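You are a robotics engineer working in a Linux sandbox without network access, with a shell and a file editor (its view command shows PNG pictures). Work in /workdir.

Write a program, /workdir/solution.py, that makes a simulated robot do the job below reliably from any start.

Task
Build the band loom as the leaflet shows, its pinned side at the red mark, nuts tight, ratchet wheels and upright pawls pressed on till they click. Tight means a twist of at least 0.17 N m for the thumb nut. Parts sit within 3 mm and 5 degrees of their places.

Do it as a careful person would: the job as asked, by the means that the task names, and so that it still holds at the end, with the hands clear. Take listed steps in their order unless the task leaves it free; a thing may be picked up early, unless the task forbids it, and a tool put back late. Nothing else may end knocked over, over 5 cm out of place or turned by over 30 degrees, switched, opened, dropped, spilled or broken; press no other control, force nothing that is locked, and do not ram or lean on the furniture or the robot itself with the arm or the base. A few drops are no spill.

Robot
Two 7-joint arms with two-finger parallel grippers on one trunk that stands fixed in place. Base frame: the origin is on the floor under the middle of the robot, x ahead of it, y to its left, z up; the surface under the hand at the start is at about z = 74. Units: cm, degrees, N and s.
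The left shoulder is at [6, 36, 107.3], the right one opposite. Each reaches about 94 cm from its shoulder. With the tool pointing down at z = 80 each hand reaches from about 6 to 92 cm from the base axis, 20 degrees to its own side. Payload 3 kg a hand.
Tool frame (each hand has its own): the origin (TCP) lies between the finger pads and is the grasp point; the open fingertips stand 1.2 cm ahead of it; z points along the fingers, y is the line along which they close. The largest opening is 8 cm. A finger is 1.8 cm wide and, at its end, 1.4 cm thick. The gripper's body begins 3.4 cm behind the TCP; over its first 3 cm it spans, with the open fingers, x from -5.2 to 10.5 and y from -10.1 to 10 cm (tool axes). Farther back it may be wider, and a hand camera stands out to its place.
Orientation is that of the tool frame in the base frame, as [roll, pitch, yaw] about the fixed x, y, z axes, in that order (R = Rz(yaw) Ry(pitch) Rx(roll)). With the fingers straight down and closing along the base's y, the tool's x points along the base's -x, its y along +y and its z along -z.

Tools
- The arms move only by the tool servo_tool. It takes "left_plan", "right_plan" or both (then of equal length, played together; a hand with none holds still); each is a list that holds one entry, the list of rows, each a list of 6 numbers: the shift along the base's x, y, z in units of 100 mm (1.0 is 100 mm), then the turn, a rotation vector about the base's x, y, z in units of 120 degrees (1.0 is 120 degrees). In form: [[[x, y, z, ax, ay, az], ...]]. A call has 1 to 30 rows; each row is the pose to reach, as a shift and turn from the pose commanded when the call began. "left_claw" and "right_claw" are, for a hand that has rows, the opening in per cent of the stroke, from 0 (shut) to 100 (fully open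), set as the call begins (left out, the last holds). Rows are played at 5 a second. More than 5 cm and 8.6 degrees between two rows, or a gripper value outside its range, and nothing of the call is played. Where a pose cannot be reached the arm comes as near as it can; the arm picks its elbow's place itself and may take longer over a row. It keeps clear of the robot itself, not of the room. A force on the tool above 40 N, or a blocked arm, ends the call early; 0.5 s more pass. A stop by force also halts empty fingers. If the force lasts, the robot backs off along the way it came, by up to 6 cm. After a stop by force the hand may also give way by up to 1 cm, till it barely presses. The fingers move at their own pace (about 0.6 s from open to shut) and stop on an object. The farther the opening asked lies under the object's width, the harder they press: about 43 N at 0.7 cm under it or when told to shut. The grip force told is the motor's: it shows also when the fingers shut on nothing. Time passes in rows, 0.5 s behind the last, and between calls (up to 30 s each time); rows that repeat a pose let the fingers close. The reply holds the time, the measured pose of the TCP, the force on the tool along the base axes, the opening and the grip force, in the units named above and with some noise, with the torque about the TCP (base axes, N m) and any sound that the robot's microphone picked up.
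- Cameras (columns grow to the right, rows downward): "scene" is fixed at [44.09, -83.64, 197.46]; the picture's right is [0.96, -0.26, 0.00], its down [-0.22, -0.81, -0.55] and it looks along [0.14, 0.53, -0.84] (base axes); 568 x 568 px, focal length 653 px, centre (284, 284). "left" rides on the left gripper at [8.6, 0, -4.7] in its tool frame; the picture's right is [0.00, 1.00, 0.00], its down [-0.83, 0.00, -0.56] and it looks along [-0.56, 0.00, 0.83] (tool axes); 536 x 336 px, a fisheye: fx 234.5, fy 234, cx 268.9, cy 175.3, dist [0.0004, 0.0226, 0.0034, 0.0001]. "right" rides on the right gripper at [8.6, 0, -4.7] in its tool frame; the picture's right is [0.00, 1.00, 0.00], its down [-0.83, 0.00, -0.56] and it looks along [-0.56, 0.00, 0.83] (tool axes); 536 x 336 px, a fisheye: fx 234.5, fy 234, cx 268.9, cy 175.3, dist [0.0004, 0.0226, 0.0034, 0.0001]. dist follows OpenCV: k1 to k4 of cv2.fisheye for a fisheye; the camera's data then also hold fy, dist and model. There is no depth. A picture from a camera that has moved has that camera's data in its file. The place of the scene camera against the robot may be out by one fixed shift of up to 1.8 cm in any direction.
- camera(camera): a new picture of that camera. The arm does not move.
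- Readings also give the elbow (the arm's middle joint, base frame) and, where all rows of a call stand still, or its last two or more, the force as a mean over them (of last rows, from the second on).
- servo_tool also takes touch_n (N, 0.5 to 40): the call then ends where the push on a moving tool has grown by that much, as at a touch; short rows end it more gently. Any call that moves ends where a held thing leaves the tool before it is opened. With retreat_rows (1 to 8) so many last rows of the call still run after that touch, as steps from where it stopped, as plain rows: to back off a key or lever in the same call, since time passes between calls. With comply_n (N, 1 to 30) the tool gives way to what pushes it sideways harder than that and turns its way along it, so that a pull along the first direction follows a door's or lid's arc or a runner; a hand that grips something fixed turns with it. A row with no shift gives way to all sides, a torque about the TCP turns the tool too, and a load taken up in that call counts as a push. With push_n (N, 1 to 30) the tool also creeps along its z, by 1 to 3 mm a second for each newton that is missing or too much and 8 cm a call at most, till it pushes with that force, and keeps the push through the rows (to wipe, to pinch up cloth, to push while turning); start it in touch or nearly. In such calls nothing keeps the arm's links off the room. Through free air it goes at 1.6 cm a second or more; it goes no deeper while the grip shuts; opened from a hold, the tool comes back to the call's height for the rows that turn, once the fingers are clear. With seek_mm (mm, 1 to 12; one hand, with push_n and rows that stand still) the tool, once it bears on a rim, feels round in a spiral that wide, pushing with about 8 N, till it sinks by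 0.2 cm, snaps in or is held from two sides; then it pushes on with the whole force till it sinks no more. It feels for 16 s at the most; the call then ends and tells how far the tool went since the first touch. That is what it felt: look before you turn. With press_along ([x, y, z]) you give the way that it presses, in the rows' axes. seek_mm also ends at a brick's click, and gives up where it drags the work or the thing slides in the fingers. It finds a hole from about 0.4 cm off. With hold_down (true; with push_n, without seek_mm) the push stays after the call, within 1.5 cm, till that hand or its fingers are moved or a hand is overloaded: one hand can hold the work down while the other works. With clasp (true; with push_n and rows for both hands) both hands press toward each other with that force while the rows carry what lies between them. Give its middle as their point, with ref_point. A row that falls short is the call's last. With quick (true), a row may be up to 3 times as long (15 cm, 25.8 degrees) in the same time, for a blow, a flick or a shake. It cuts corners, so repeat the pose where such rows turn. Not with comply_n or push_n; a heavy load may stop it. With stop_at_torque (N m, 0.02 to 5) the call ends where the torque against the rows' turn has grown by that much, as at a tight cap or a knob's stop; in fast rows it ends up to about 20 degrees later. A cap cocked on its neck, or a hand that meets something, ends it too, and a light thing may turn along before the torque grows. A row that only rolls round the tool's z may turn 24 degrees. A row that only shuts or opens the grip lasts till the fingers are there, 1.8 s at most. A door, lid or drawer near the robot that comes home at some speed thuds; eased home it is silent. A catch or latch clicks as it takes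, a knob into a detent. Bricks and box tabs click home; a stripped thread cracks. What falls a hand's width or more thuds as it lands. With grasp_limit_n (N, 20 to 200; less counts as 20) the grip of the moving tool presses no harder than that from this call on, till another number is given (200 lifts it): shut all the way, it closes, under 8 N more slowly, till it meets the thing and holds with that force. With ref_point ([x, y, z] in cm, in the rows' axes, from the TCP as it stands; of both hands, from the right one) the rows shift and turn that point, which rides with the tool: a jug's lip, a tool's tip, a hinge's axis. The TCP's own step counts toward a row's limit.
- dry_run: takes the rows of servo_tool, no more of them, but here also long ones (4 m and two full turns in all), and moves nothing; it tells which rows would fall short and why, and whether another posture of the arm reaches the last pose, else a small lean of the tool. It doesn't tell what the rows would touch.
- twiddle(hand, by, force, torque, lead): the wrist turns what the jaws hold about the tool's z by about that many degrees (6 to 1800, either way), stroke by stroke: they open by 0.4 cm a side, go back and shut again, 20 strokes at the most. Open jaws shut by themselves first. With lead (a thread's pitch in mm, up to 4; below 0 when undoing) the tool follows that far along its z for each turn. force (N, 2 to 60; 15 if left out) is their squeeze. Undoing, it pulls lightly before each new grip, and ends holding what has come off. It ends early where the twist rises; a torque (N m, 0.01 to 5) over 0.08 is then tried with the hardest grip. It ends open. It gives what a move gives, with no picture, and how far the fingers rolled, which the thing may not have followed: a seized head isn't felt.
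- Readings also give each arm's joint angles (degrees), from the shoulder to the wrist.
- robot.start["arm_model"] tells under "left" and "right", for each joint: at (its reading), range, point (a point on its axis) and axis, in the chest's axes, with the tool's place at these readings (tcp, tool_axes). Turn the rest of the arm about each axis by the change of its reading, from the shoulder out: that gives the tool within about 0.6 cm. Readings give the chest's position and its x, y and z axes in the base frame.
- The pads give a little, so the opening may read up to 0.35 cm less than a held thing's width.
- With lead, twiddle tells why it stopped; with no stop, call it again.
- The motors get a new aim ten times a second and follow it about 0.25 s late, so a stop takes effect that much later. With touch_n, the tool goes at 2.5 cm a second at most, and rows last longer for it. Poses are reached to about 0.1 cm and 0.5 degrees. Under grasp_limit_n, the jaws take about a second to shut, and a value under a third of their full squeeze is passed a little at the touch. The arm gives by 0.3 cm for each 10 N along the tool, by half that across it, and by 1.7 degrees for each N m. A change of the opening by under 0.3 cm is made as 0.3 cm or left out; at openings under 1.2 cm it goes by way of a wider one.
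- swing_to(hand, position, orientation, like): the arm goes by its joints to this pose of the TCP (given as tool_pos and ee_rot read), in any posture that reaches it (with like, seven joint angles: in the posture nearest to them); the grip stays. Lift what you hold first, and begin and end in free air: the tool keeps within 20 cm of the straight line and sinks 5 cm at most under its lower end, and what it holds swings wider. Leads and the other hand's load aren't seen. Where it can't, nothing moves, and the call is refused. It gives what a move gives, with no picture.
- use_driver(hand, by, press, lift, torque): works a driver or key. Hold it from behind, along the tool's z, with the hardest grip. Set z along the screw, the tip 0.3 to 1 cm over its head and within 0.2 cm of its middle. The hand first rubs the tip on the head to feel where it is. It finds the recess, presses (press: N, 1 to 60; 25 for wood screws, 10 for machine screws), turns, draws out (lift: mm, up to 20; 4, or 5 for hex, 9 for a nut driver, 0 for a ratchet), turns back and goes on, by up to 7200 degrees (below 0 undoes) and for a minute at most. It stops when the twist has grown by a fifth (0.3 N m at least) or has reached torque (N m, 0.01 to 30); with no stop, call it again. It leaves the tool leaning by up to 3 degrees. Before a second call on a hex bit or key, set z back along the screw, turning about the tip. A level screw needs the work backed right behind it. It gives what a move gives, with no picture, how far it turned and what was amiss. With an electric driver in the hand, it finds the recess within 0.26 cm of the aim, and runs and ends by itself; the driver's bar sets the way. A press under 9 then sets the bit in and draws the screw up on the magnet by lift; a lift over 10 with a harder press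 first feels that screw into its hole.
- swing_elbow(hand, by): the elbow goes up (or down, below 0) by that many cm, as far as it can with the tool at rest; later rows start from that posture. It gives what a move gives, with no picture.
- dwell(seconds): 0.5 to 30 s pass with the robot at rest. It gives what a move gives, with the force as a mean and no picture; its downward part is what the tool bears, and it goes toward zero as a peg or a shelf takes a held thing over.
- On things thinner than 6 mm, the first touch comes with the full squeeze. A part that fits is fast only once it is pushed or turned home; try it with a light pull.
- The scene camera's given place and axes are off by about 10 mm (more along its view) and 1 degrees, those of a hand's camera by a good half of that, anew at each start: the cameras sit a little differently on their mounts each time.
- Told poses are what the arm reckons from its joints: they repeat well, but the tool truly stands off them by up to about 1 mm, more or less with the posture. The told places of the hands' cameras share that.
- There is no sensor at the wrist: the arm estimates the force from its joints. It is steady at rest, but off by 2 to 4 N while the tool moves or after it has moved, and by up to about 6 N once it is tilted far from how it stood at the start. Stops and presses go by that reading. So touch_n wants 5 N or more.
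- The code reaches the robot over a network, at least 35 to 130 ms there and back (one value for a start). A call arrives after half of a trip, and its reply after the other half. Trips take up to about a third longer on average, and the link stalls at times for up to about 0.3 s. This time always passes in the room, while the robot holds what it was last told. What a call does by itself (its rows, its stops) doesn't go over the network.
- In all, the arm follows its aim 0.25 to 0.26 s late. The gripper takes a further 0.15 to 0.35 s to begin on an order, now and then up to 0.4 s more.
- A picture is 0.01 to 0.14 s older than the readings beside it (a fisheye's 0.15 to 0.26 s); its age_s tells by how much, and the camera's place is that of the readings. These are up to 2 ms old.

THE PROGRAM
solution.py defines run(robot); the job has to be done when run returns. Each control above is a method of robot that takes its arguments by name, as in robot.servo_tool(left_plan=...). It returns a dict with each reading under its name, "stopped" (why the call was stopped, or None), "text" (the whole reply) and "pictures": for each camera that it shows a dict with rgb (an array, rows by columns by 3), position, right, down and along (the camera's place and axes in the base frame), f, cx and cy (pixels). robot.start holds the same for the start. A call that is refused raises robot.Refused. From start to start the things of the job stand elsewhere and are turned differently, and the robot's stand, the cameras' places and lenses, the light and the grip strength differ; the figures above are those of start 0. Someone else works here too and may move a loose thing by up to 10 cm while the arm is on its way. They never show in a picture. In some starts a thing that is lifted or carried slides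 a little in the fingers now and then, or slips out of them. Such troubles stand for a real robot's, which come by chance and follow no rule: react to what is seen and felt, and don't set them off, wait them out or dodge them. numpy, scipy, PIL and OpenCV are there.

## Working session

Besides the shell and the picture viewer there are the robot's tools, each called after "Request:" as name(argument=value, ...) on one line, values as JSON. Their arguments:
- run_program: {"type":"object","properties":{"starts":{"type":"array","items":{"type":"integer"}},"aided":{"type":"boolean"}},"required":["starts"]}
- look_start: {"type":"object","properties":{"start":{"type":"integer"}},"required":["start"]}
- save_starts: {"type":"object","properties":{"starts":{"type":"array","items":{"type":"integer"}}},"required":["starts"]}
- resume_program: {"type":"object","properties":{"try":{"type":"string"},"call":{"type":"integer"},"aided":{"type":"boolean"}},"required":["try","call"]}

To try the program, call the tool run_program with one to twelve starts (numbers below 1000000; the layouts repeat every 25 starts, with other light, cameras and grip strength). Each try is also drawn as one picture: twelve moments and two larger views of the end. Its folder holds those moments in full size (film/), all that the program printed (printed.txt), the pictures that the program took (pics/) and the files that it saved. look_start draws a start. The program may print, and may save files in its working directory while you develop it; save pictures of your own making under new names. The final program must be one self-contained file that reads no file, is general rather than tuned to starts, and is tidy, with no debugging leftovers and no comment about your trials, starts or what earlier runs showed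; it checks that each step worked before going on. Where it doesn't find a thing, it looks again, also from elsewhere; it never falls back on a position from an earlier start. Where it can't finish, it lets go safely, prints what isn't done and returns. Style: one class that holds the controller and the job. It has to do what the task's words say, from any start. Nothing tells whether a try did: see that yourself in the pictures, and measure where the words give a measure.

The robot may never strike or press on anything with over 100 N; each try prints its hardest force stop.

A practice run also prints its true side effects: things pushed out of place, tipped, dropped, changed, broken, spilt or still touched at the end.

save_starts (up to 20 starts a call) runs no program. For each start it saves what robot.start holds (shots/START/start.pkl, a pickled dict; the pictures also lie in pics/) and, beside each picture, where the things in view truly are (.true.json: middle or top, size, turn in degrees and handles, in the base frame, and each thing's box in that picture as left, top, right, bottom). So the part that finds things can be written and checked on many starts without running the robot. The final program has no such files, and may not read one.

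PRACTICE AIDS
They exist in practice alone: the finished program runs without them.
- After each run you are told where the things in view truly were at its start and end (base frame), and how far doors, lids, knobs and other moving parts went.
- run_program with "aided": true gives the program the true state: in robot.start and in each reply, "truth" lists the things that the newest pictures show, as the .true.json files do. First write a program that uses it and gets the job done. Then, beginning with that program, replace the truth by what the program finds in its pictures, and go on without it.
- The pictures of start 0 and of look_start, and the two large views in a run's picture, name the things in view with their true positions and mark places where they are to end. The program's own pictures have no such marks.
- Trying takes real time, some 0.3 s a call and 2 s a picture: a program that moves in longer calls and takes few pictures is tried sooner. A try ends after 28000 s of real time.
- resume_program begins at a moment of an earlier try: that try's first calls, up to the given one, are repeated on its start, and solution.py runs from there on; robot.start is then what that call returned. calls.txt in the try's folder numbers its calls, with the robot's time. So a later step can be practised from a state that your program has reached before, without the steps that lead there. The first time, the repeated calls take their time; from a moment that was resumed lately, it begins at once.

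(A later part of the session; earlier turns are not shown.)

Request:
run_program(starts=[26,27,34,35,37,38,39,40,45,46,48,49])

```text
start 26: the program ran to its end; ended at 639 s after 415 calls; force stops 0; side effects: none; picture: runs/030_start26/film.png
truly, at the start (base frame, cm): loom base middle [75.5, -0.5, 80.5], turned -88.0 degrees; pinned side panel middle [72.7, 20.2, 79.3], turned 0.0 degrees; plain side panel middle [72.8, 26.7, 79.3], turned 180.0 degrees; end board middle [74.5, 46.9, 76.9], turned -106.0 degrees; end board middle [73.2, 42.4, 76.9], turned -106.0 degrees; rigid heddle middle [71.8, 37.6, 82.2], turned -106.0 degrees; warp beam middle [66.6, -24.1, 76.9], turned -90.0 degrees; guide roller middle [67.2, -36.1, 76.9], turned -90.0 degrees; top rail middle [58.2, -1.5, 74.6], turned 87.0 degrees; cloth beam middle [66.6, -30.1, 76.9], turned -90.0 degrees; guide roller middle [67.1, -41.1, 76.9], turned -90.0 degrees; top rail middle [65.1, -2.9, 74.6], turned 89.0 degrees; ratchet wheel middle [91.9, -14.9, 75.1], turned -157.0 degrees; pawl middle [59.7, 40.0, 74.6], turned -131.0 degrees; ratchet wheel middle [93.0, -36.2, 75.1], turned 39.0 degrees; pawl middle [56.9, 49.9, 74.6], turned -157.0 degrees
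truly, at the end (base frame, cm): loom base middle [59.8, -1.5, 80.5], turned -90.0 degrees; pinned side panel middle [54.5, -1.5, 79.5], turned -90.0 degrees; plain side panel middle [64.6, -1.5, 79.5], turned 90.0 degrees; end board middle [59.8, 10.7, 78.5], turned 90.0 degrees; end board middle [59.8, -13.7, 78.5], turned 90.0 degrees; rigid heddle middle [71.9, 37.2, 82.2], turned -106.0 degrees; warp beam middle [66.6, -24.1, 76.9], turned -90.0 degrees; guide roller middle [67.2, -36.1, 76.9], turned -90.0 degrees; top rail middle [71.9, 69.0, 74.6], turned 180.0 degrees; cloth beam middle [66.6, -30.1, 76.9], turned -90.0 degrees; guide roller middle [67.1, -41.1, 76.9], turned -90.0 degrees; top rail middle [75.0, 63.0, 74.6], turned 180.0 degrees; ratchet wheel middle [91.9, -14.9, 75.1], turned -157.0 degrees; pawl middle [59.7, 40.0, 74.6], turned -131.0 degrees; ratchet wheel middle [93.0, -36.2, 75.1], turned 39.0 degrees; pawl middle [56.9, 49.9, 74.6], turned -157.0 degrees
#240 Mishap: no heddle could be taken.
#283 Mishap: no heddle could be taken.
#326 Mishap: no heddle could be taken.
#369 Mishap: no heddle could be taken.
#412 Mishap: no heddle could be taken.
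#415 Not done: set in heddle, set in roller, set in roller, set in warp, set in cloth, set in rail, set in rail, se

start 27: the program ran to its end; ended at 1535 s after 784 calls; force stops 0; side effects: none; picture: runs/030_start27/film.png
truly, at the start (base frame, cm): loom base middle [72.7, -9.1, 80.5], turned -84.0 degrees; pinned side panel middle [67.7, 12.7, 79.3], turned -4.0 degrees; plain side panel middle [68.2, 19.2, 79.3], turned 176.0 degrees; end board middle [75.7, 38.5, 76.9], turned -107.0 degrees; end board middle [74.3, 34.0, 76.9], turned -107.0 degrees; rigid heddle middle [72.9, 29.2, 82.2], turned -107.0 degrees; warp beam middle [73.0, -35.3, 76.9], turned -97.0 degrees; guide roller middle [72.1, -47.3, 76.9], turned -97.0 degrees; top rail middle [55.0, -7.9, 74.6], turned -88.0 degrees; cloth beam middle [72.2, -41.2, 76.9], turned -97.0 degrees; guide roller middle [71.5, -52.2, 76.9], turned -97.0 degrees; top rail middle [60.3, -9.5, 74.6], turned -87.0 degrees; ratchet wheel middle [88.0, -34.6, 75.1], turned 158.0 degrees; pawl middle [58.5, 26.3, 74.6], turned -98.0 degrees; ratchet wheel middle [88.8, -50.3, 75.1], turned -13.0 degrees; pawl middle [63.2, 32.1, 74.6], turned 61.0 degrees
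truly, at the end (base frame, cm): loom base middle [59.4, -7.6, 80.5], turned -90.0 degrees; pinned side panel middle [54.2, -7.6, 79.5], turned -91.0 degrees; plain side panel middle [64.2, -7.6, 79.5], turned 90.0 degrees; end board middle [59.6, 4.5, 78.5], turned 90.0 degrees; end board middle [59.4, -19.8, 78.5], turned 90.0 degrees; rigid heddle middle [59.5, -7.6, 83.8], turned -90.0 degrees; warp beam middle [58.9, 2.1, 83.7], turned -90.0 degrees; guide roller middle [59.5, -12.4, 83.9], turned -90.0 degrees; top rail middle [54.7, -7.6, 85.1], turned -90.0 degrees; cloth beam middle [58.7, -17.3, 83.7], turned -90.0 degrees; guide roller middle [59.6, -2.9, 83.9], turned -90.0 degrees; top rail middle [64.2, -7.6, 85.1], turned -90.0 degrees; ratchet wheel middle [88.0, -34.6, 75.1], turned 158.0 degrees; pawl middle [58.5, 26.3, 74.6], turned -98.0 degrees; ratchet wheel middle [88.8, -50.3, 75.1], turned -13.0 degrees; pawl middle [63.2, 32.1, 74.6], turned 61.0 degrees
#716 Mishap: row 1 steps farther than a row can; nothing moved.
#732 Mishap: a nut could not be taken to turn it.
#748 Mishap: a nut could not be taken to turn it.
#764 Mishap: a nut could not be taken to turn it.
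#780 Mishap: a nut could not be taken to turn it.
#784 Not done: tighten nut, tighten nut, tighten nut, press on wheel, press on wheel, press on pawl, press on pawl.

start 34: the program ran to its end; ended at 1264 s after 661 calls; force stops 0; side effects: none; picture: runs/030_start34/film.png
truly, at the start (base frame, cm): loom base middle [77.0, 3.4, 80.5], turned -91.0 degrees; pinned side panel middle [78.4, 25.4, 79.3], turned -2.0 degrees; plain side panel middle [78.7, 31.9, 79.3], turned 178.0 degrees; end board middle [80.5, 54.8, 76.9], turned -102.0 degrees; end board middle [79.5, 50.2, 76.9], turned -102.0 degrees; rigid heddle middle [78.4, 45.3, 82.2], turned -102.0 degrees; warp beam middle [73.4, -17.5, 76.9], turned -90.0 degrees; guide roller middle [74.0, -29.5, 76.9], turned -90.0 degrees; top rail middle [60.8, 8.9, 74.6], turned -85.0 degrees; cloth beam middle [73.4, -23.5, 76.9], turned -90.0 degrees; guide roller middle [74.0, -34.5, 76.9], turned -90.0 degrees; top rail middle [66.1, 4.9, 74.6], turned -89.0 degrees; ratchet wheel middle [88.7, -20.0, 75.1], turned -149.0 degrees; pawl middle [64.1, 43.2, 74.6], turned 73.0 degrees; ratchet wheel middle [87.8, -36.8, 75.1], turned 18.0 degrees; pawl middle [65.2, 49.8, 74.6], turned -171.0 degrees
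truly, at the end (base frame, cm): loom base middle [64.7, 4.4, 80.5], turned -90.0 degrees; pinned side panel middle [59.4, 4.4, 79.5], turned -90.0 degrees; plain side panel middle [69.4, 4.4, 79.5], turned 90.0 degrees; end board middle [64.7, 16.7, 78.5], turned -90.0 degrees; end board middle [64.7, -7.8, 78.5], turned -90.0 degrees; rigid heddle middle [64.7, 4.4, 83.8], turned -90.0 degrees; warp beam middle [73.4, -17.5, 76.9], turned -90.0 degrees; guide roller middle [72.2, -54.0, 74.7], turned -90.0 degrees; top rail middle [77.9, -48.0, 74.6], turned -180.0 degrees; cloth beam middle [73.4, -23.5, 76.9], turned -90.0 degrees; guide roller middle [72.0, -42.0, 74.7], turned -90.0 degrees; top rail middle [77.9, 68.9, 74.6], turned 0.0 degrees; ratchet wheel middle [88.7, -20.0, 75.1], turned -149.0 degrees; pawl middle [64.1, 43.2, 74.6], turned 73.0 degrees; ratchet wheel middle [87.8, -36.8, 75.1], turned 18.0 degrees; pawl middle [65.2, 49.8, 74.6], turned -171.0 degrees
#298 Mishap: no roller could be taken.
#388 Mishap: no roller could be taken.
#478 Mishap: no roller could be taken.
#568 Mishap: no roller could be taken.
#658 Mishap: no roller could be taken.
#661 Not done: set in roller, set in roller, set in warp, set in cloth, set in rail, set in rail, set in nut, run d

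start 35: the program ran to its end; ended at 418 s after 218 calls; force stops 0; side effects: none; picture: runs/030_start35/film.png
truly, at the start (base frame, cm): loom base middle [79.9, -10.1, 80.5], turned -83.0 degrees; pinned side panel middle [78.4, 12.1, 79.3], turned -1.0 degrees; plain side panel middle [78.5, 18.6, 79.3], turned 179.0 degrees; end board middle [74.7, 38.8, 76.9], turned -88.0 degrees; end board middle [74.9, 34.1, 76.9], turned -88.0 degrees; rigid heddle middle [75.1, 29.1, 82.2], turned -88.0 degrees; warp beam middle [74.0, -34.8, 76.9], turned -98.0 degrees; guide roller middle [72.9, -46.7, 76.9], turned -98.0 degrees; top rail middle [61.6, -5.1, 74.6], turned -87.0 degrees; cloth beam middle [73.1, -40.7, 76.9], turned -98.0 degrees; guide roller middle [72.2, -51.7, 76.9], turned -98.0 degrees; top rail middle [67.6, -11.2, 74.6], turned -88.0 degrees; ratchet wheel middle [87.2, -34.9, 75.1], turned 124.0 degrees; pawl middle [63.1, 27.0, 74.6], turned 56.0 degrees; ratchet wheel middle [89.7, -51.3, 75.1], turned -28.0 degrees; pawl middle [63.9, 37.2, 74.6], turned -15.0 degrees
truly, at the end (base frame, cm): loom base middle [64.7, -8.9, 80.5], turned -90.0 degrees; pinned side panel middle [59.4, -8.9, 79.5], turned -90.0 degrees; plain side panel middle [69.5, -8.9, 79.5], turned 90.0 degrees; end board middle [64.7, -21.1, 78.5], turned 90.0 degrees; end board middle [81.1, -0.1, 76.5], turned 90.0 degrees; rigid heddle middle [75.1, 29.1, 82.2], turned -88.0 degrees; warp beam middle [74.0, -34.8, 76.9], turned -98.0 degrees; guide roller middle [72.9, -46.7, 76.9], turned -98.0 degrees; top rail middle [80.9, 54.0, 74.6], turned 0.0 degrees; cloth beam middle [73.1, -40.7, 76.9], turned -98.0 degrees; guide roller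 middle [72.2, -51.7, 76.9], turned -98.0 degrees; top rail middle [78.0, 60.0, 74.6], turned 0.0 degrees; ratchet wheel middle [87.2, -34.9, 75.1], turned 124.0 degrees; pawl middle [63.1, 27.0, 74.6], turned 56.0 degrees; ratchet wheel middle [89.7, -51.3, 75.1], turned -28.0 degrees; pawl middle [63.9, 37.2, 74.6], turned -15.0 degrees
#192 Mishap: the board has slid in the fingers.
#205 Mishap: no board could be taken.
#209 Mishap: no board could be taken.
#213 Mishap: no board could be taken.
#217 Mishap: no board could be taken.
#218 Not done: set in board, set in heddle, set in roller, set in roller, set in warp, set in cloth, set in rail, s

start 37: the program ran to its end; ended at 175 s after 90 calls; force stops 0; side effects: none; picture: runs/030_start37/film.png
truly, at the start (base frame, cm): loom base middle [71.8, -15.6, 80.5], turned -87.0 degrees; pinned side panel middle [70.0, 6.6, 79.3], turned 6.0 degrees; plain side panel middle [69.4, 13.1, 79.3], turned -174.0 degrees; end board middle [72.6, 30.6, 76.9], turned -76.0 degrees; end board middle [73.8, 26.0, 76.9], turned -76.0 degrees; rigid heddle middle [75.0, 21.2, 82.2], turned -76.0 degrees; warp beam middle [68.4, -37.5, 76.9], turned -90.0 degrees; guide roller middle [69.0, -49.5, 76.9], turned -90.0 degrees; top rail middle [55.7, -14.9, 74.6], turned -93.0 degrees; cloth beam middle [68.4, -43.5, 76.9], turned -90.0 degrees; guide roller middle [69.0, -54.5, 76.9], turned -90.0 degrees; top rail middle [60.9, -17.0, 74.6], turned -91.0 degrees; ratchet wheel middle [90.8, -50.1, 75.1], turned -121.0 degrees; pawl middle [62.5, 23.4, 74.6], turned 72.0 degrees; ratchet wheel middle [80.7, -39.7, 75.1], turned 111.0 degrees; pawl middle [62.8, 32.0, 74.6], turned -90.0 degrees
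truly, at the end (base frame, cm): loom base middle [71.8, -15.6, 80.5], turned -87.0 degrees; pinned side panel middle [70.0, 6.6, 79.3], turned 6.0 degrees; plain side panel middle [69.4, 13.1, 79.3], turned -174.0 degrees; end board middle [72.6, 30.6, 76.9], turned -76.0 degrees; end board middle [73.8, 26.0, 76.9], turned -76.0 degrees; rigid heddle middle [75.0, 21.2, 82.2], turned -76.0 degrees; warp beam middle [68.4, -37.5, 76.9], turned -90.0 degrees; guide roller middle [69.0, -49.5, 76.9], turned -90.0 degrees; top rail middle [57.4, -15.0, 74.7], turned -94.0 degrees; cloth beam middle [68.4, -43.5, 76.9], turned -90.0 degrees; guide roller middle [69.0, -54.5, 76.9], turned -90.0 degrees; top rail middle [60.9, -17.0, 74.6], turned -91.0 degrees; ratchet wheel middle [90.8, -50.1, 75.1], turned -121.0 degrees; pawl middle [62.5, 23.4, 74.6], turned 72.0 degrees; ratchet wheel middle [80.7, -39.7, 75.1], turned 111.0 degrees; pawl middle [62.8, 32.0, 74.6], turned -90.0 degrees
#35 Mishap: the rail slipped from the fingers.
#77 Mishap: no rail could be taken.
#81 Mishap: no rail could be taken.
#85 Mishap: no rail could be taken.
#89 Mishap: no rail could be taken.
#90 Not done: set in pinned, set in plain, set in board, set in board, set in heddle, set in roller, set in roller

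start 38: the program ran to its end; ended at 414 s after 223 calls; force stops 0; side effects: none; picture: runs/030_start38/film.png
truly, at the start (base frame, cm): loom base middle [80.3, -9.4, 80.5], turned -95.0 degrees; pinned side panel middle [70.0, 12.0, 79.3], turned 0.0 degrees; plain side panel middle [70.0, 18.5, 79.3], turned 180.0 degrees; end board middle [79.2, 34.2, 76.9], turned -88.0 degrees; end board middle [79.4, 29.5, 76.9], turned -88.0 degrees; rigid heddle middle [79.6, 24.5, 82.2], turned -88.0 degrees; warp beam middle [70.2, -32.1, 76.9], turned -105.0 degrees; guide roller middle [67.8, -43.9, 76.9], turned -105.0 degrees; top rail middle [56.8, -12.1, 74.6], turned -91.0 degrees; cloth beam middle [68.7, -37.9, 76.9], turned -105.0 degrees; guide roller middle [66.5, -48.7, 76.9], turned -105.0 degrees; top rail middle [66.7, -8.5, 74.6], turned 94.0 degrees; ratchet wheel middle [87.2, -33.9, 75.1], turned 146.0 degrees; pawl middle [61.3, 26.1, 74.6], turned -152.0 degrees; ratchet wheel middle [88.9, -44.9, 75.1], turned 77.0 degrees; pawl middle [69.1, 37.7, 74.6], turned -179.0 degrees
truly, at the end (base frame, cm): loom base middle [59.9, -9.4, 80.5], turned -90.0 degrees; pinned side panel middle [54.5, -9.3, 79.5], turned -90.0 degrees; plain side panel middle [64.6, -9.5, 79.5], turned 90.0 degrees; end board middle [73.9, -7.4, 76.5], turned 154.0 degrees; end board middle [59.8, -21.6, 78.5], turned 89.0 degrees; rigid heddle middle [79.6, 24.9, 82.2], turned -88.0 degrees; warp beam middle [70.2, -32.1, 76.9], turned -105.0 degrees; guide roller middle [67.8, -43.9, 76.9], turned -105.0 degrees; top rail middle [75.0, 54.0, 74.6], turned 0.0 degrees; cloth beam middle [68.7, -37.9, 76.9], turned -105.0 degrees;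 guide roller middle [66.5, -48.7, 76.9], turned -105.0 degrees; top rail middle [72.0, 60.0, 74.6], turned 180.0 degrees; ratchet wheel middle [87.2, -33.9, 75.1], turned 146.0 degrees; pawl middle [61.3, 26.1, 74.6], turned -152.0 degrees; ratchet wheel middle [88.9, -44.9, 75.1], turned 77.0 degrees; pawl middle [69.1, 37.7, 74.6], turned -179.0 degrees
#138 Mishap: the board slipped from the fingers.
#204 Mishap: no board could be taken.
#210 Mishap: no board could be taken.
#214 Mishap: no board could be taken.
#218 Mishap: no board could be taken.
#222 Mishap: no board could be taken.
#223 Not done: set in board, set in heddle, set in roller, set in roller, set in warp, set in cloth, set in rail, s

start 39: the program ran to its end; ended at 1783 s after 893 calls; force stops 0; side effects: none; picture: runs/030_start39/film.png
truly, at the start (base frame, cm): loom base middle [73.0, -6.1, 80.5], turned -94.0 degrees; pinned side panel middle [77.6, 16.8, 79.3], turned -5.0 degrees; plain side panel middle [78.1, 23.3, 79.3], turned 175.0 degrees; end board middle [84.0, 40.5, 76.9], turned -91.0 degrees; end board middle [83.9, 35.8, 76.9], turned -91.0 degrees; rigid heddle middle [83.8, 30.8, 82.2], turned -91.0 degrees; warp beam middle [69.2, -30.0, 76.9], turned -83.0 degrees; guide roller middle [71.3, -41.9, 76.9], turned -83.0 degrees; top rail middle [55.4, -3.8, 74.6], turned -88.0 degrees; cloth beam middle [69.9, -36.0, 76.9], turned -83.0 degrees; guide roller middle [71.9, -46.8, 76.9], turned -83.0 degrees; top rail middle [60.8, -5.2, 74.6], turned -91.0 degrees; ratchet wheel middle [89.1, -26.5, 75.1], turned -164.0 degrees; pawl middle [57.9, 34.0, 74.6], turned 46.0 degrees; ratchet wheel middle [88.3, -36.4, 75.1], turned -173.0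 degrees; pawl middle [57.5, 27.5, 74.6], turned -60.0 degrees
truly, at the end (base frame, cm): loom base middle [61.6, -3.4, 80.5], turned -93.0 degrees; pinned side panel middle [56.4, -3.1, 79.5], turned -93.0 degrees; plain side panel middle [66.4, -3.6, 79.5], turned 87.0 degrees; end board middle [61.0, -15.6, 78.5], turned 87.0 degrees; end board middle [62.2, 8.8, 78.5], turned 87.0 degrees; rigid heddle middle [61.7, -3.4, 83.8], turned -93.0 degrees; warp beam middle [61.5, 6.5, 83.7], turned -93.0 degrees; guide roller middle [61.5, -8.1, 83.9], turned -93.0 degrees; top rail middle [66.4, -3.7, 85.1], turned -93.0 degrees; cloth beam middle [60.5, -13.1, 83.7], turned -93.0 degrees; guide roller middle [62.0, 1.4, 83.9], turned -93.0 degrees; top rail middle [56.9, -3.1, 85.1], turned -93.0 degrees; ratchet wheel middle [54.4, -12.8, 83.7], turned 87.0 degrees; pawl middle [55.9, 3.7, 81.9], turned -93.0 degrees; ratchet wheel middle [55.4, 6.8, 83.7], turned 87.0 degrees; pawl middle [55.2, -9.6, 81.8], turned -93.0 degrees
#135 Mishap: the board slipped from the fingers.
#893 The loom is built.

start 40: the program ran to its end; ended at 1073 s after 581 calls; force stops 0; side effects: none; picture: runs/030_start40/film.png
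truly, at the start (base frame, cm): loom base middle [74.3, -9.6, 80.5], turned -82.0 degrees; pinned side panel middle [71.9, 12.6, 79.3], turned 5.0 degrees; plain side panel middle [71.3, 19.1, 79.3], turned -175.0 degrees; end board middle [65.7, 38.8, 76.9], turned -74.0 degrees; end board middle [67.0, 34.2, 76.9], turned -74.0 degrees; rigid heddle middle [68.3, 29.4, 82.2], turned -74.0 degrees; warp beam middle [69.1, -37.0, 76.9], turned -94.0 degrees; guide roller middle [69.0, -49.0, 76.9], turned -94.0 degrees; top rail middle [55.1, -9.2, 74.6], turned -90.0 degrees; cloth beam middle [68.8, -43.0, 76.9], turned -94.0 degrees; guide roller middle [68.7, -54.0, 76.9], turned -94.0 degrees; top rail middle [60.6, -9.0, 74.6], turned -87.0 degrees; ratchet wheel middle [82.2, -37.0, 75.1], turned -85.0 degrees; pawl middle [56.8, 27.1, 74.6], turned 151.0 degrees; ratchet wheel middle [94.7, -41.1, 75.1], turned -76.0 degrees; pawl middle [56.3, 38.6, 74.6], turned -154.0 degrees
truly, at the end (base frame, cm): loom base middle [59.6, -9.5, 80.5], turned -90.0 degrees; pinned side panel middle [54.3, -9.5, 79.5], turned -89.0 degrees; plain side panel middle [64.3, -9.5, 79.5], turned 90.0 degrees; end board middle [59.5, 2.7, 78.5], turned 90.0 degrees; end board middle [59.7, -21.7, 78.5], turned 91.0 degrees; rigid heddle middle [59.6, -9.4, 83.8], turned -90.0 degrees; warp beam middle [58.9, 0.3, 83.7], turned -90.0 degrees; guide roller middle [59.7, -14.2, 83.9], turned -90.0 degrees; top rail middle [54.8, -9.6, 85.1], turned -89.0 degrees; cloth beam middle [59.0, -19.3, 83.7], turned -90.0 degrees; guide roller middle [59.6, -4.6, 83.9], turned -90.0 degrees; top rail middle [64.3, -9.4, 85.1], turned -89.0 degrees; ratchet wheel middle [82.2,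 -37.0, 75.1], turned -85.0 degrees; pawl middle [56.8, 27.1, 74.6], turned 151.0 degrees; ratchet wheel middle [94.7, -41.1, 75.1], turned -76.0 degrees; pawl middle [56.3, 38.6, 74.6], turned -154.0 degrees
#402 Mishap: the nut slipped from the fingers.
#561 Mishap: no nut could be taken.
#568 Mishap: no nut could be taken.
#572 Mishap: no nut could be taken.
#576 Mishap: no nut could be taken.
#580 Mishap: no nut could be taken.
#581 Not done: set in nut, run down nut, tighten nut, tighten nut, tighten nut, tighten nut, tighten nut, tighten n

start 45: the program ran to its end; ended at 605 s after 405 calls; force stops 0; side effects: none; picture: runs/030_start45/film.png
truly, at the start (base frame, cm): loom base middle [71.7, 3.7, 80.5], turned -87.0 degrees; pinned side panel middle [70.0, 27.0, 79.3], turned 0.0 degrees; plain side panel middle [70.0, 33.5, 79.3], turned 180.0 degrees; end board middle [73.9, 50.7, 76.9], turned -95.0 degrees; end board middle [73.5, 46.0, 76.9], turned -95.0 degrees; rigid heddle middle [73.0, 41.0, 82.2], turned -95.0 degrees; warp beam middle [68.5, -18.4, 76.9], turned -94.0 degrees; guide roller middle [68.2, -30.4, 76.9], turned -94.0 degrees; top rail middle [55.3, 5.3, 74.6], turned -93.0 degrees; cloth beam middle [68.0, -24.4, 76.9], turned -94.0 degrees; guide roller middle [67.8, -35.4, 76.9], turned -94.0 degrees; top rail middle [61.6, 5.0, 74.6], turned -90.0 degrees; ratchet wheel middle [86.2, -9.2, 75.1], turned 179.0 degrees; pawl middle [60.3, 42.4, 74.6], turned -29.0 degrees; ratchet wheel middle [93.1, -31.2, 75.1], turned -175.0 degrees; pawl middle [61.1, 56.2, 74.6], turned -106.0 degrees
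truly, at the end (base frame, cm): loom base middle [59.9, 3.7, 80.5], turned -90.0 degrees; pinned side panel middle [54.6, 3.7, 79.5], turned -90.0 degrees; plain side panel middle [64.6, 3.7, 79.5], turned 90.0 degrees; end board middle [59.9, 15.9, 78.5], turned -90.0 degrees; end board middle [59.8, -8.5, 78.5], turned -90.0 degrees; rigid heddle middle [73.2, 40.6, 82.2], turned -96.0 degrees; warp beam middle [68.5, -18.4, 76.9], turned -94.0 degrees; guide roller middle [68.2, -30.4, 76.9], turned -94.0 degrees; top rail middle [72.0, 68.9, 74.6], turned 0.0 degrees; cloth beam middle [68.0, -24.4, 76.9], turned -94.0 degrees; guide roller middle [67.8, -35.4, 76.9], turned -94.0 degrees; top rail middle [74.9, 63.0, 74.6], turned 0.0 degrees; ratchet wheel middle [86.2, -9.2, 75.1], turned 179.0 degrees; pawl middle [60.3, 42.4, 74.6], turned -29.0 degrees; ratchet wheel middle [93.1, -31.2, 75.1], turned -175.0 degrees; pawl middle [61.1, 56.2, 74.6], turned -106.0 degrees
#230 Mishap: no heddle could be taken.
#273 Mishap: no heddle could be taken.
#316 Mishap: no heddle could be taken.
#359 Mishap: no heddle could be taken.
#402 Mishap: no heddle could be taken.
#405 Not done: set in heddle, set in roller, set in roller, set in warp, set in cloth, set in rail, set in rail, se

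start 46: the program ran to its end; ended at 724 s after 437 calls; force stops 0; side effects: none; picture: runs/030_start46/film.png
truly, at the start (base frame, cm): loom base middle [74.9, -4.5, 80.5], turned -89.0 degrees; pinned side panel middle [68.3, 16.3, 79.3], turned 1.0 degrees; plain side panel middle [68.2, 22.9, 79.3], turned -179.0 degrees; end board middle [75.8, 42.2, 76.9], turned -65.0 degrees; end board middle [77.8, 38.0, 76.9], turned -65.0 degrees; rigid heddle middle [80.0, 33.5, 82.2], turned -65.0 degrees; warp beam middle [71.7, -27.0, 76.9], turned -100.0 degrees; guide roller middle [70.2, -38.9, 76.9], turned -100.0 degrees; top rail middle [55.9, -5.5, 74.6], turned -87.0 degrees; cloth beam middle [70.7, -32.9, 76.9], turned -100.0 degrees; guide roller middle [69.4, -43.9, 76.9], turned -100.0 degrees; top rail middle [64.3, -3.8, 74.6], turned -91.0 degrees; ratchet wheel middle [87.2, -23.6, 75.1], turned -106.0 degrees; pawl middle [63.9, 32.9, 74.6], turned -93.0 degrees; ratchet wheel middle [87.4, -30.8, 75.1], turned 180.0 degrees; pawl middle [57.7, 31.9, 74.6], turned -20.0 degrees
truly, at the end (base frame, cm): loom base middle [59.8, -4.6, 80.5], turned -90.0 degrees; pinned side panel middle [54.5, -4.5, 79.5], turned -90.0 degrees; plain side panel middle [64.6, -4.6, 79.5], turned 90.0 degrees; end board middle [59.6, -16.8, 78.5], turned 90.0 degrees; end board middle [59.8, 7.7, 78.5], turned -90.0 degrees; rigid heddle middle [79.8, 34.4, 82.2], turned -64.0 degrees; warp beam middle [71.7, -27.0, 76.9], turned -100.0 degrees; guide roller middle [70.2, -38.9, 76.9], turned -100.0 degrees; top rail middle [74.9, 60.0, 74.6], turned 0.0 degrees; cloth beam middle [70.7, -32.9, 76.9], turned -100.0 degrees;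 guide roller middle [69.4, -43.9, 76.9], turned -100.0 degrees; top rail middle [71.9, 66.0, 74.6], turned 0.0 degrees; ratchet wheel middle [87.2, -23.6, 75.1], turned -106.0 degrees; pawl middle [63.9, 32.9, 74.6], turned -93.0 degrees; ratchet wheel middle [87.4, -30.8, 75.1], turned 180.0 degrees; pawl middle [57.7, 31.9, 74.6], turned -20.0 degrees
#195 Mishap: the board has slid in the fingers.
#262 Mishap: no heddle could be taken.
#305 Mishap: no heddle could be taken.
#348 Mishap: no heddle could be taken.
#391 Mishap: no heddle could be taken.
#434 Mishap: no heddle could be taken.
#437 Not done: set in heddle, set in roller, set in roller, set in warp, set in cloth, set in rail, set in rail, se

start 48: the program ran to its end; ended at 600 s after 392 calls; force stops 0; side effects: none; picture: runs/030_start48/film.png
truly, at the start (base frame, cm): loom base middle [79.8, 6.0, 80.5], turned -89.0 degrees; pinned side panel middle [71.2, 27.8, 79.3], turned -3.0 degrees; plain side panel middle [71.5, 34.4, 79.3], turned 177.0 degrees; end board middle [82.3, 51.8, 76.9], turned -79.0 degrees; end board middle [83.2, 47.2, 76.9], turned -79.0 degrees; rigid heddle middle [84.2, 42.3, 82.2], turned -79.0 degrees; warp beam middle [71.7, -17.3, 76.9], turned -86.0 degrees; guide roller middle [73.3, -29.2, 76.9], turned -86.0 degrees; top rail middle [59.7, 2.3, 74.6], turned -91.0 degrees; cloth beam middle [72.2, -23.2, 76.9], turned -86.0 degrees; guide roller middle [73.7, -34.2, 76.9], turned -86.0 degrees; top rail middle [66.7, 5.9, 74.6], turned -85.0 degrees; ratchet wheel middle [85.3, -19.9, 75.1], turned -153.0 degrees; pawl middle [66.4, 43.2, 74.6], turned -122.0 degrees; ratchet wheel middle [87.7, -32.9, 75.1], turned 16.0 degrees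; pawl middle [67.5, 52.5, 74.6], turned 144.0 degrees
truly, at the end (base frame, cm): loom base middle [64.7, 3.9, 80.5], turned -90.0 degrees; pinned side panel middle [59.5, 4.0, 79.5], turned -90.0 degrees; plain side panel middle [69.5, 3.9, 79.5], turned 90.0 degrees; end board middle [64.6, -8.2, 78.5], turned -90.0 degrees; end board middle [64.8, 16.1, 78.5], turned -90.0 degrees; rigid heddle middle [84.4, 42.0, 82.2], turned -78.0 degrees; warp beam middle [71.7, -17.3, 76.9], turned -86.0 degrees; guide roller middle [73.3, -29.2, 76.9], turned -86.0 degrees; top rail middle [77.9, 68.9, 74.6], turned 0.0 degrees; cloth beam middle [72.2, -23.2, 76.9], turned -86.0 degrees; guide roller middle [73.7, -34.2, 76.9], turned -86.0 degrees; top rail middle [77.9, 60.0, 74.6], turned 0.0 degrees; ratchet wheel middle [85.3, -19.9, 75.1], turned -153.0 degrees; pawl middle [66.4, 43.2, 74.6], turned -122.0 degrees; ratchet wheel middle [87.7, -32.9, 75.1], turned 16.0 degrees; pawl middle [67.5, 52.5, 74.6], turned 144.0 degrees
#217 Mishap: no heddle could be taken.
#260 Mishap: no heddle could be taken.
#303 Mishap: no heddle could be taken.
#346 Mishap: no heddle could be taken.
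#389 Mishap: no heddle could be taken.
#392 Not done: set in heddle, set in roller, set in roller, set in warp, set in cloth, set in rail, set in rail, se

start 49: the program ran to its end; ended at 665 s after 424 calls; force stops 0; side effects: none; picture: runs/030_start49/film.png
truly, at the start (base frame, cm): loom base middle [81.1, -15.5, 80.5], turned -100.0 degrees; pinned side panel middle [74.0, 7.4, 79.3], turned 3.0 degrees; plain side panel middle [73.6, 13.9, 79.3], turned -177.0 degrees; end board middle [78.3, 32.0, 76.9], turned -95.0 degrees; end board middle [77.9, 27.3, 76.9], turned -95.0 degrees; rigid heddle middle [77.5, 22.3, 82.2], turned -95.0 degrees; warp beam middle [73.5, -41.0, 76.9], turned -111.0 degrees; guide roller middle [69.9, -52.4, 76.9], turned -111.0 degrees; top rail middle [54.6, -19.6, 74.6], turned 91.0 degrees; cloth beam middle [71.4, -46.6, 76.9], turned -111.0 degrees; guide roller middle [68.1, -57.1, 76.9], turned -111.0 degrees; top rail middle [60.9, -15.8, 74.6], turned -91.0 degrees; ratchet wheel middle [86.1, -41.6, 75.1], turned 109.0 degrees; pawl middle [57.0, 21.9, 74.6], turned -141.0 degrees; ratchet wheel middle [88.7, -54.2, 75.1], turned -107.0 degrees; pawl middle [69.4, 39.0, 74.6], turned -93.0 degrees
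truly, at the end (base frame, cm): loom base middle [59.8, -14.4, 80.5], turned -90.0 degrees; pinned side panel middle [54.5, -14.4, 79.5], turned -90.0 degrees; plain side panel middle [64.6, -14.5, 79.5], turned 89.0 degrees; end board middle [59.6, -26.6, 78.5], turned 90.0 degrees; end board middle [60.0, -2.2, 78.5], turned 90.0 degrees; rigid heddle middle [77.7, 21.8, 82.2], turned -94.0 degrees; warp beam middle [73.5, -41.0, 76.9], turned -111.0 degrees; guide roller middle [69.9, -52.4, 76.9], turned -111.0 degrees; top rail middle [75.0, 48.1, 74.6], turned 180.0 degrees; cloth beam middle [71.4, -46.6, 76.9], turned -111.0 degrees; guide roller middle [68.1, -57.1, 76.9], turned -111.0 degrees; top rail middle [72.0, 54.1, 74.6], turned 0.0 degrees; ratchet wheel middle [86.1, -41.6, 75.1], turned 109.0 degrees; pawl middle [57.0, 21.9, 74.6], turned -141.0 degrees; ratchet wheel middle [88.7, -54.2, 75.1], turned -107.0 degrees; pawl middle [69.4, 39.0, 74.6], turned -93.0 degrees
#249 Mishap: no heddle could be taken.
#292 Mishap: no heddle could be taken.
#335 Mishap: no heddle could be taken.
#378 Mishap: no heddle could be taken.
#421 Mishap: no heddle could be taken.
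#424 Not done: set in heddle, set in roller, set in roller, set in warp, set in cloth, set in rail, set in rail, se
```

```bash
cd /workdir; ls runs/030_start26 | head -5; ls -d runs/030*/*/ | head; for s in 26 45 46 48 49; do echo "--- $s"; sed -n '/== 04/,$p' runs/030_start$s/log.txt | head -16 | cut -c1-230; done
```

```text
calls.txt
ck_00.pkl
ck_01.pkl
ck_02.pkl
ck_03.pkl
runs/030_start26/film/
runs/030_start26/pics/
runs/030_start27/film/
runs/030_start27/pics/
runs/030_start34/film/
runs/030_start34/pics/
runs/030_start35/film/
runs/030_start35/pics/
runs/030_start37/film/
runs/030_start37/pics/
--- 26
== 04: call 203 t=374 cpu=34
   step set in heddle
   pick heddle left at [71.8, 37.7, 88.7] z[-0.0, -0.0, -1.0] cost 1.2 -> [59.8, -1.5, 76.1]
   #207 best43 of 1 board rack share 0.65 n176 step [-0.08, 0.03, -0.09, -0.01, -0.03, 0.3]
   #207 colour heddle 0.57 n394
   #209 servo_tool {'touch_n': 9} stop=stopped in row 6 (left hand): the force on the tool changed by as much l p[71.98, 37.87, 91.15] F[-0.8, -0.5, 1.0] w1.63
   pick heddle left at [71.9, 37.8, 88.6] z[-0.0, -0.0, -1.0] cost 1.2 -> [59.8, -1.5, 76.1]
   #213 best44 of 1 board rack share 0.63 n170 step [-0.01, 0.01, -0.05, -0.0, 0.0, -0.0]
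   #213 colour heddle 0.58 n394
   #215 servo_tool {'touch_n': 9} stop=stopped in row 6 (left hand): the force on the tool changed by as much l p[72.02, 37.85, 91.15] F[-0.5, 0.5, 0.0] w1.63
   pick heddle left at [71.9, 37.8, 88.6] z[-0.0, -0.0, -1.0] cost 1.2 -> [59.8, -1.5, 76.1]
   #219 best45 of 1 board rack share 0.64 n173 step [-0.01, 0.03, -0.02, 0.0, -0.02, 0.04]
   #219 colour heddle 0.57 n394
   #221 servo_tool {'touch_n': 9} stop=stopped in row 6 (left hand): the force on the tool changed by as much l p[72.07, 37.83, 91.17] F[-1.7, -1.1, 1.2] w1.63
   pick heddle left at [71.9, 37.8, 88.5] z[-0.0, -0.0, -1.0] cost 1.2 -> [59.8, -1.5, 76.1]
   #225 best46 of 1 board rack share 0.64 n175 step [-0.0, 0.01, -0.01, -0.0, -0.01, 0.01]
--- 45
== 04: call 194 t=346 cpu=33
   step set in heddle
   pick heddle left at [73.2, 41.1, 88.8] z[0.0, -0.0, -1.0] cost 1.2 -> [60.0, 3.7, 76.1]
   #197 best44 of 1 board rack share 0.75 n186 step [-0.11, -0.08, -0.11, -0.01, -0.11, 0.19]
   #197 colour heddle 0.74 n394
   #199 servo_tool {'touch_n': 9} stop=stopped in row 6 (left hand): the force on the tool changed by as much l p[73.14, 41.28, 91.4] F[-1.0, 1.3, 0.1] w1.63
   pick heddle left at [73.1, 41.3, 88.7] z[0.0, -0.0, -1.0] cost 1.2 -> [60.0, 3.7, 76.1]
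   #203 best45 of 1 board rack share 0.75 n205 step [0.01, -0.0, -0.01, -0.02, 0.06, 0.08]
   #203 colour heddle 0.77 n394
   #205 servo_tool {'touch_n': 9} stop=stopped in row 5 (left hand): the force on the tool changed by as much l p[73.21, 41.28, 91.4] F[-0.5, 1.6, 0.5] w1.63
   pick heddle left at [73.1, 41.2, 88.7] z[-0.0, -0.0, -1.0] cost 1.2 -> [60.0, 3.7, 76.1]
   #209 best46 of 1 board rack share 0.74 n202 step [-0.0, 0.01, -0.03, -0.02, 0.0, 0.09]
   #209 colour heddle 0.67 n394
   #211 servo_tool {'touch_n': 9} stop=stopped in row 5 (left hand): the force on the tool changed by as much l p[73.2, 41.31, 91.38] F[0.8, 1.3, 0.5] w1.63
   pick heddle left at [73.2, 41.2, 88.7] z[-0.0, -0.0, -1.0] cost 1.2 -> [60.0, 3.7, 76.1]
   #215 best47 of 1 board rack share 0.74 n202 step [-0.01, 0.0, -0.03, -0.01, -0.03, 0.02]
--- 46
== 04: call 225 t=444 cpu=36
   step set in heddle
   pick heddle left at [79.8, 33.7, 88.5] z[0.0, -0.0, -1.0] cost 1.3 -> [59.8, -4.5, 76.1]
   #229 best55 of 1 board rack share 0.68 n124 step [0.05, 0.11, -0.0, -0.01, -0.03, 0.08]
   #229 colour heddle 0.43 n394
   #231 servo_tool {'touch_n': 9} stop=stopped in row 6 (left hand): the force on the tool changed by as much l p[79.97, 33.73, 91.16] F[0.0, -1.2, 1.4] w1.63
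   pick heddle left at [79.9, 33.7, 88.5] z[0.0, -0.0, -1.0] cost 1.3 -> [59.8, -4.5, 76.1]
   #235 best56 of 1 board rack share 0.60 n115 step [-0.05, 0.02, 0.02, -0.01, -0.02, -0.11]
   #235 colour heddle 0.53 n394
   #237 servo_tool {'touch_n': 9} stop=stopped in row 5 (left hand): the force on the tool changed by as much l p[79.94, 33.8, 91.14] F[0.3, -0.2, 1.5] w1.63
   pick heddle left at [79.9, 33.8, 88.5] z[0.0, -0.0, -1.0] cost 1.3 -> [59.8, -4.5, 76.1]
   #241 best57 of 1 board rack share 0.71 n130 step [0.04, -0.02, 0.02, -0.01, -0.0, 0.14]
   #241 colour heddle 0.54 n394
   #243 servo_tool {'touch_n': 9} stop=stopped in row 6 (left hand): the force on the tool changed by as much l p[80.0, 33.77, 91.14] F[0.5, -1.7, 2.9] w1.63
   pick heddle left at [79.9, 33.8, 88.5] z[0.0, -0.0, -1.0] cost 1.3 -> [59.8, -4.5, 76.1]
   #247 best58 of 1 board rack share 0.63 n116 step [0.01, 0.01, 0.01, -0.0, 0.04, 0.04]
--- 48
== 04: call 181 t=329 cpu=30
   step set in heddle
   pick heddle left at [84.2, 42.6, 88.7] z[-0.0, 0.0, -1.0] cost 1.5 -> [64.8, 3.9, 76.0]
   #184 best40 of 1 board rack share 0.69 n179 step [-0.02, -0.09, -0.04, -0.01, 0.03, 0.04]
   #184 colour heddle 0.58 n394
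   #186 servo_tool {'touch_n': 9} stop=stopped in row 6 (left hand): the force on the tool changed by as much l p[84.25, 42.59, 91.17] F[-1.3, -1.9, 1.9] w1.62
   pick heddle left at [84.2, 42.6, 88.6] z[-0.0, 0.0, -1.0] cost 1.5 -> [64.8, 3.9, 76.0]
   #190 best41 of 1 board rack share 0.68 n178 step [-0.02, 0.01, -0.01, -0.01, 0.06, 0.14]
   #190 colour heddle 0.50 n394
   #192 servo_tool {'touch_n': 9} stop=stopped in row 6 (left hand): the force on the tool changed by as much l p[84.26, 42.57, 91.18] F[-1.6, -2.6, -0.8] w1.62
   pick heddle left at [84.2, 42.6, 88.6] z[-0.0, 0.0, -1.0] cost 1.5 -> [64.8, 3.9, 76.0]
   #196 best42 of 1 board rack share 0.68 n178 step [-0.01, 0.01, -0.01, -0.01, 0.05, -0.04]
   #196 colour heddle 0.51 n394
   #198 servo_tool {'touch_n': 9} stop=stopped in row 6 (left hand): the force on the tool changed by as much l p[84.25, 42.53, 91.18] F[-3.0, -2.6, -0.5] w1.62
   pick heddle left at [84.2, 42.6, 88.6] z[-0.0, 0.0, -1.0] cost 1.5 -> [64.8, 3.9, 76.0]
   #202 best43 of 1 board rack share 0.71 n187 step [0.01, 0.03, -0.01, -0.01, 0.07, 0.07]
--- 49
== 04: call 212 t=398 cpu=38
   step set in heddle
   pick heddle left at [77.6, 22.5, 88.6] z[-0.0, -0.0, -1.0] cost 1.2 -> [59.9, -14.4, 75.9]
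   #216 best46 of 1 board rack share 0.65 n120 step [-0.03, -0.11, -0.0, -0.02, 0.04, 0.16]
   #216 colour heddle 0.45 n394
   #218 servo_tool {'touch_n': 9} stop=stopped in row 5 (left hand): the force on the tool changed by as much l p[77.53, 22.48, 91.13] F[1.5, -0.5, 1.8] w1.63
   pick heddle left at [77.5, 22.6, 88.6] z[-0.0, -0.0, -1.0] cost 1.2 -> [59.9, -14.4, 75.9]
   #222 best47 of 1 board rack share 0.64 n121 step [-0.01, 0.01, -0.0, -0.02, 0.05, 0.08]
   #222 colour heddle 0.43 n394
   #224 servo_tool {'touch_n': 9} stop=stopped in row 6 (left hand): the force on the tool changed by as much l p[77.51, 22.5, 91.1] F[-0.3, -0.4, 1.9] w1.63
   pick heddle left at [77.5, 22.5, 88.6] z[-0.0, 0.0, -1.0] cost 1.2 -> [59.9, -14.4, 75.9]
   #228 best48 of 1 board rack share 0.73 n136 step [-0.03, 0.02, -0.03, -0.01, 0.01, -0.05]
   #228 colour heddle 0.39 n394
   #230 servo_tool {'touch_n': 9} stop=stopped in row 5 (left hand): the force on the tool changed by as much l p[77.59, 22.58, 91.12] F[0.5, 0.2, 2.4] w1.63
   pick heddle left at [77.5, 22.6, 88.6] z[-0.0, 0.0, -1.0] cost 1.2 -> [59.9, -14.4, 75.9]
   #234 best49 of 1 board rack share 0.73 n140 step [0.01, -0.0, -0.03, -0.01, 0.01, -0.01]
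```

```bash
cd /workdir && echo "--- 34"; sed -n '/== 05/,$p' runs/030_start34/log.txt | head -24 | cut -c1-230; echo "--- 27"; sed -n '/== 19/,$p' runs/030_start27/log.txt | head -48 | cut -c1-230; echo "--- 35"; sed -n '/== 03/,$p' runs/030_start35/log.txt | head -40 | cut -c1-230
```

```text
--- 34
== 05: call 213 t=390 cpu=34
   step set in roller
   pick roller right at [74.1, -34.5, 77.6] z[0.0, -0.0, -1.0] cost 22.3 -> [72.0, -42.0, 74.7]
   #217 best49 of 1 cradle share 0.73 n620 step [0.03, 0.07, 0.16, -0.02, -0.08, 0.1]
   #217 colour roller 0.93 n352
   #224 fit50 held roller share 0.69 n61 step [0.09, -0.0, 0.02, -0.01, 0.76, 0.11]
   #224 best51 of 25 held roller share 0.80 n70 step [0.11, -0.0, -0.0, 0.01, 1.57, 0.17]
   #224 best52 of 1 held roller share 0.77 n66 step [-0.01, -0.0, -0.0, -0.01, -0.11, 0.08]
   #224 held roller [0.2, -0.01, 0.02, 0.01, 2.32, 0.28]
   pick roller right at [74.1, -29.5, 77.8] z[-0.0, -0.0, -1.0] cost 22.2 -> [72.0, -54.0, 74.7]
   #231 best53 of 1 cradle share 0.71 n599 step [0.07, -0.02, 0.0, -0.01, -0.05, -0.02]
   #231 colour roller 0.92 n351
   #238 fit54 held roller share 0.66 n55 step [-0.16, -0.01, 0.02, 0.02, 0.66, 0.06]
   #238 best55 of 25 held roller share 0.77 n66 step [0.17, -0.0, -0.04, 0.01, 1.47, 0.11]
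   #238 best56 of 1 held roller share 0.73 n63 step [0.01, 0.0, -0.01, 0.0, 0.07, -0.02]
   #238 held roller [0.01, -0.01, -0.02, 0.02, 2.13, 0.16]
   #240 servo_tool {'touch_n': 6} stop=stopped in row 3 (right hand): the force on the tool changed by as muc r p[72.01, -53.99, 75.61] F[0.8, 1.4, 0.5] w1.26
   pick roller right at [72.0, -54.0, 75.4] z[0.0, -0.0, -1.0] cost 22.5 -> [72.0, -54.0, 74.7]
   #245 best57 of 1 roller share 0.76 n92 step [-0.02, -0.05, 0.02, 0.0, -0.0, 0.43]
   #245 colour roller 0.94 n354
   #252 fit58 held roller share 0.61 n51 step [-0.07, -0.01, -0.03, 0.01, 0.17, 0.01]
   #252 best59 of 25 held roller share 0.75 n65 step [0.13, 0.0, -0.1, 0.01, 2.06, 0.19]
   #252 best60 of 25 held roller share 0.72 n58 step [0.11, 0.0, 0.14, -0.01, 3.35, 0.03]
   #252 held roller [0.06, -0.01, -0.13, 0.02, 2.23, 0.21]
--- 27
== 19: call 628 t=1182 cpu=58
   step tighten nut
   #632 best122 of 1 base share 0.86 n591 step [-0.12, 0.0, -0.0, -0.06, -0.0, 0.02]
   #632 colour nut 0.88 n84
   #642 servo_tool {'stop_at_torque': 0.3} stop=stopped in row 5 (left hand): the torque grew by the amount asked; the l p[64.25, 7.34, 87.32] F[0.0, 0.3, -0.1] w2.37
   #644 twiddle {'hand': 'left', 'by': 45, 'force': 50, 'torque': 0.27} stop=the twist at the wrist rose to the torque asked for l p[64.26, 7.35, 87.32] F[0.4, 0.9, -0.3] w3.77
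   #644 TEXT fingers rolled: 1.0 | strokes: 2 | stopped: the twist at the wrist rose to the torque asked for
== 20: call 646 t=1225 cpu=58
   step tighten nut
   #651 best123 of 1 base share 0.81 n1051 step [0.08, -0.04, 0.03, 0.19, 0.01, -0.03]
   #651 colour nut 0.93 n89
   #661 servo_tool {'stop_at_torque': 0.3} stop=stopped in row 4 (right hand): the torque grew by the amount asked; th r p[64.15, -22.75, 87.36] F[-1.5, -1.9, -0.7] w2.37
   #663 twiddle {'hand': 'right', 'by': 45, 'force': 50, 'torque': 0.27} stop=- r p[64.15, -22.79, 87.36] F[-2.3, -3.1, -0.8] w3.70
   #663 TEXT fingers rolled: 45.0 | strokes: 2
   #667 servo_tool {'stop_at_torque': 0.3} stop=stopped in row 3 (right hand): the torque grew by the amount asked; th r p[64.23, -22.7, 87.36] F[-0.3, -0.7, 0.2] w2.38
   #669 twiddle {'hand': 'right', 'by': 45, 'force': 50, 'torque': 0.27} stop=- r p[64.24, -22.78, 87.36] F[-1.2, -0.8, -2.6] w3.70
   #669 TEXT fingers rolled: 45.0 | strokes: 1
   #673 servo_tool {'stop_at_torque': 0.3} stop=stopped in row 3 (right hand): the torque grew by the amount asked; th r p[64.19, -22.68, 87.36] F[0.4, 0.3, -0.9] w2.39
   #675 twiddle {'hand': 'right', 'by': 45, 'force': 50, 'torque': 0.27} stop=the twist at the wrist rose to the torque asked for r p[64.25, -22.75, 87.35] F[-2.6, -2.3, -0.8] w3.77
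   #675 TEXT fingers rolled: 26.0 | strokes: 2 | stopped: the twist at the wrist rose to the torque asked for
== 21: call 677 t=1308 cpu=58
   step tighten nut
   #682 best124 of 1 base share 0.81 n771 step [-0.2, 0.09, -0.06, -0.12, 0.01, -0.13]
   #682 colour nut 0.90 n88
   #692 servo_tool {'stop_at_torque': 0.3} stop=stopped in row 5 (left hand): the torque grew by the amount asked; the l p[54.83, 7.47, 87.38] F[1.4, 0.8, -1.1] w2.39
   #694 twiddle {'hand': 'left', 'by': 45, 'force': 50, 'torque': 0.27} stop=the twist at the wrist rose to the torque asked for l p[54.83, 7.46, 87.37] F[0.3, 1.8, 1.9] w3.77
   #694 TEXT fingers rolled: 10.0 | strokes: 2 | stopped: the twist at the wrist rose to the torque asked for
== 22: call 696 t=1355 cpu=59
   step tighten nut
   #701 best125 of 1 base share 0.81 n728 step [0.11, -0.14, 0.03, -0.02, -0.03, -0.23]
   #701 colour nut 0.89 n89
   #714 twiddle {'hand': 'right', 'by': 45, 'force': 50, 'torque': 0.27} stop=- r p[54.54, -22.66, 87.38] F[-0.7, -2.1, 0.0] w3.77
   #714 TEXT fingers rolled: 45.0 | strokes: 2
Mishap: row 1 steps farther than a row can; nothing moved.
   FIND AGAIN base
   #723 best126 of 1 base share 0.81 n588 step [-0.07, -0.02, 0.03, -0.01, -0.02, 0.0]
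   #723 colour base 0.42 n365
   found base moved [-0.0, 0.1, 0.0, -0.0, 0.0, 0.0]
== 22: call 723 t=1415 cpu=59
   step tighten nut
   #727 best127 of 1 base share 0.78 n364 step [-0.02, 0.09, 0.04, -0.04, -0.0, -0.15]
   #727 colour nut 0.86 n90
Mishap: a nut could not be taken to turn it.
   FIND AGAIN base
   #739 best128 of 1 base share 0.81 n591 step [0.01, -0.11, -0.02, -0.03, -0.01, 0.17]
   #739 colour base 0.41 n365
   found base moved [-0.1, -0.0, -0.0, -0.0, 0.0, 0.2]
== 22: call 739 t=1446 cpu=60
--- 35
== 03: call 160 t=303 cpu=39
   step set in board
   pick board left at [70.9, 33.9, 78.9] z[0.54, 0.02, -0.84] cost 15.4 -> [60.0, 15.0, 74.0]
   #164 best34 of 1 board rack share 0.67 n196 step [-0.09, 0.03, 0.03, 0.07, 0.05, -0.25]
   #164 colour board 0.71 n110
   #172 fit35 held board share 0.89 n35 step [-0.02, 0.02, -0.08, -0.03, -0.05, 0.04]
   #172 best36 of 1 held board share 0.91 n35 step [0.01, -0.0, -0.0, -0.04, -0.21, 0.1]
   #172 held board [-0.02, 0.02, -0.08, -0.03, -0.05, 0.04]
   pick board left at [60.0, 15.0, 78.9] z[-0.0, -0.0, -1.0] cost 1.1 -> [64.7, 3.3, 76.1]
   #179 best37 of 1 board share 0.76 n122 step [0.02, 0.48, 0.0, -0.01, -0.03, 0.53]
   #179 colour board 0.88 n154
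   #186 fit38 held board share 0.83 n74 step [-0.13, -0.01, -0.1, -0.03, 0.21, -0.05]
   #186 best39 of 1 held board share 0.81 n74 step [0.01, -0.0, -0.0, -0.11, 0.14, -0.04]
   #186 held board [-0.13, -0.01, -0.1, -0.03, 0.21, -0.05]
   #186 fit40 base share 0.93 n911 step [-0.09, 0.05, -0.09, -0.02, -0.01, 0.04]
   #187 lined up in 1: miss [0.028, 0.015, -0.019, -0.155, -0.257, 0.004]
   #188 servo_tool {'touch_n': 7} stop=stopped in row 4 (left hand): the force on the tool changed by as much l p[64.73, 3.31, 89.41] F[-1.5, 0.8, -0.5] w0.72
   #189 servo_tool {'seek_mm': 3, 'push_n': 8, 'press_along': [-0.0008599984251545553, 0.001280479206075026, -0.9999988103871489]} stop=stopped in row 3 (left hand): it sank and bears again, or is held from l p[64.99, 3.11, 88.41]
   #189 TEXT the left tool went since the first touch: [0.23, -0.18, -0.96] | stopped in row 3 (left hand): it sank and bears again, or is held from two sides; the commanded pose is now the measured one
   #192 fit41 held board share 0.39 n37 step [-0.0, -0.01, 0.03, 0.0, -0.45, -0.13]
   #192 best42 of 25 held board share 0.84 n57 step [-0.18, 0.05, 0.08, -0.05, -13.86, 0.21]
   #192 best43 of 1 held board share 0.79 n58 step [0.04, -0.01, 0.0, 0.02, 1.31, -0.05]
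   #192 held board [-0.18, 0.04, 0.11, -0.06, -14.3, 0.08] SLID
   #192 fit44 base share 0.92 n921 step [-0.01, -0.01, 0.01, 0.0, 0.01, 0.0]
Mishap: the board has slid in the fingers.
   #196 fit45 held board share 0.91 n64 step [0.06, -0.06, -0.04, 0.01, -0.03, 0.09]
   #196 best46 of 1 held board share 0.91 n64 step [0.0, 0.0, 0.0, 0.01, -0.06, -0.01]
   #196 held board [0.06, -0.06, -0.04, 0.01, -0.03, 0.09] SLID
   FIND AGAIN base
   #205 best47 of 1 base share 0.91 n1023 step [0.08, -0.01, 0.03, 0.09, -0.04, -0.09]
   #205 colour base 0.54 n1198
   found base moved [-0.0, -0.1, 0.0, -0.0, -0.1, -0.1]
== 03: call 205 t=390 cpu=42
   step set in board
Mishap: no board could be taken.
   FIND AGAIN base
   #209 best48 of 1 base share 0.89 n1002 step [0.01, 0.03, 0.0, 0.06, -0.04, -0.02]
   #209 colour base 0.57 n1203
   found base moved [0.0, -0.0, 0.0, -0.0, -0.1, -0.0]
== 03: call 209 t=398 cpu=43
```

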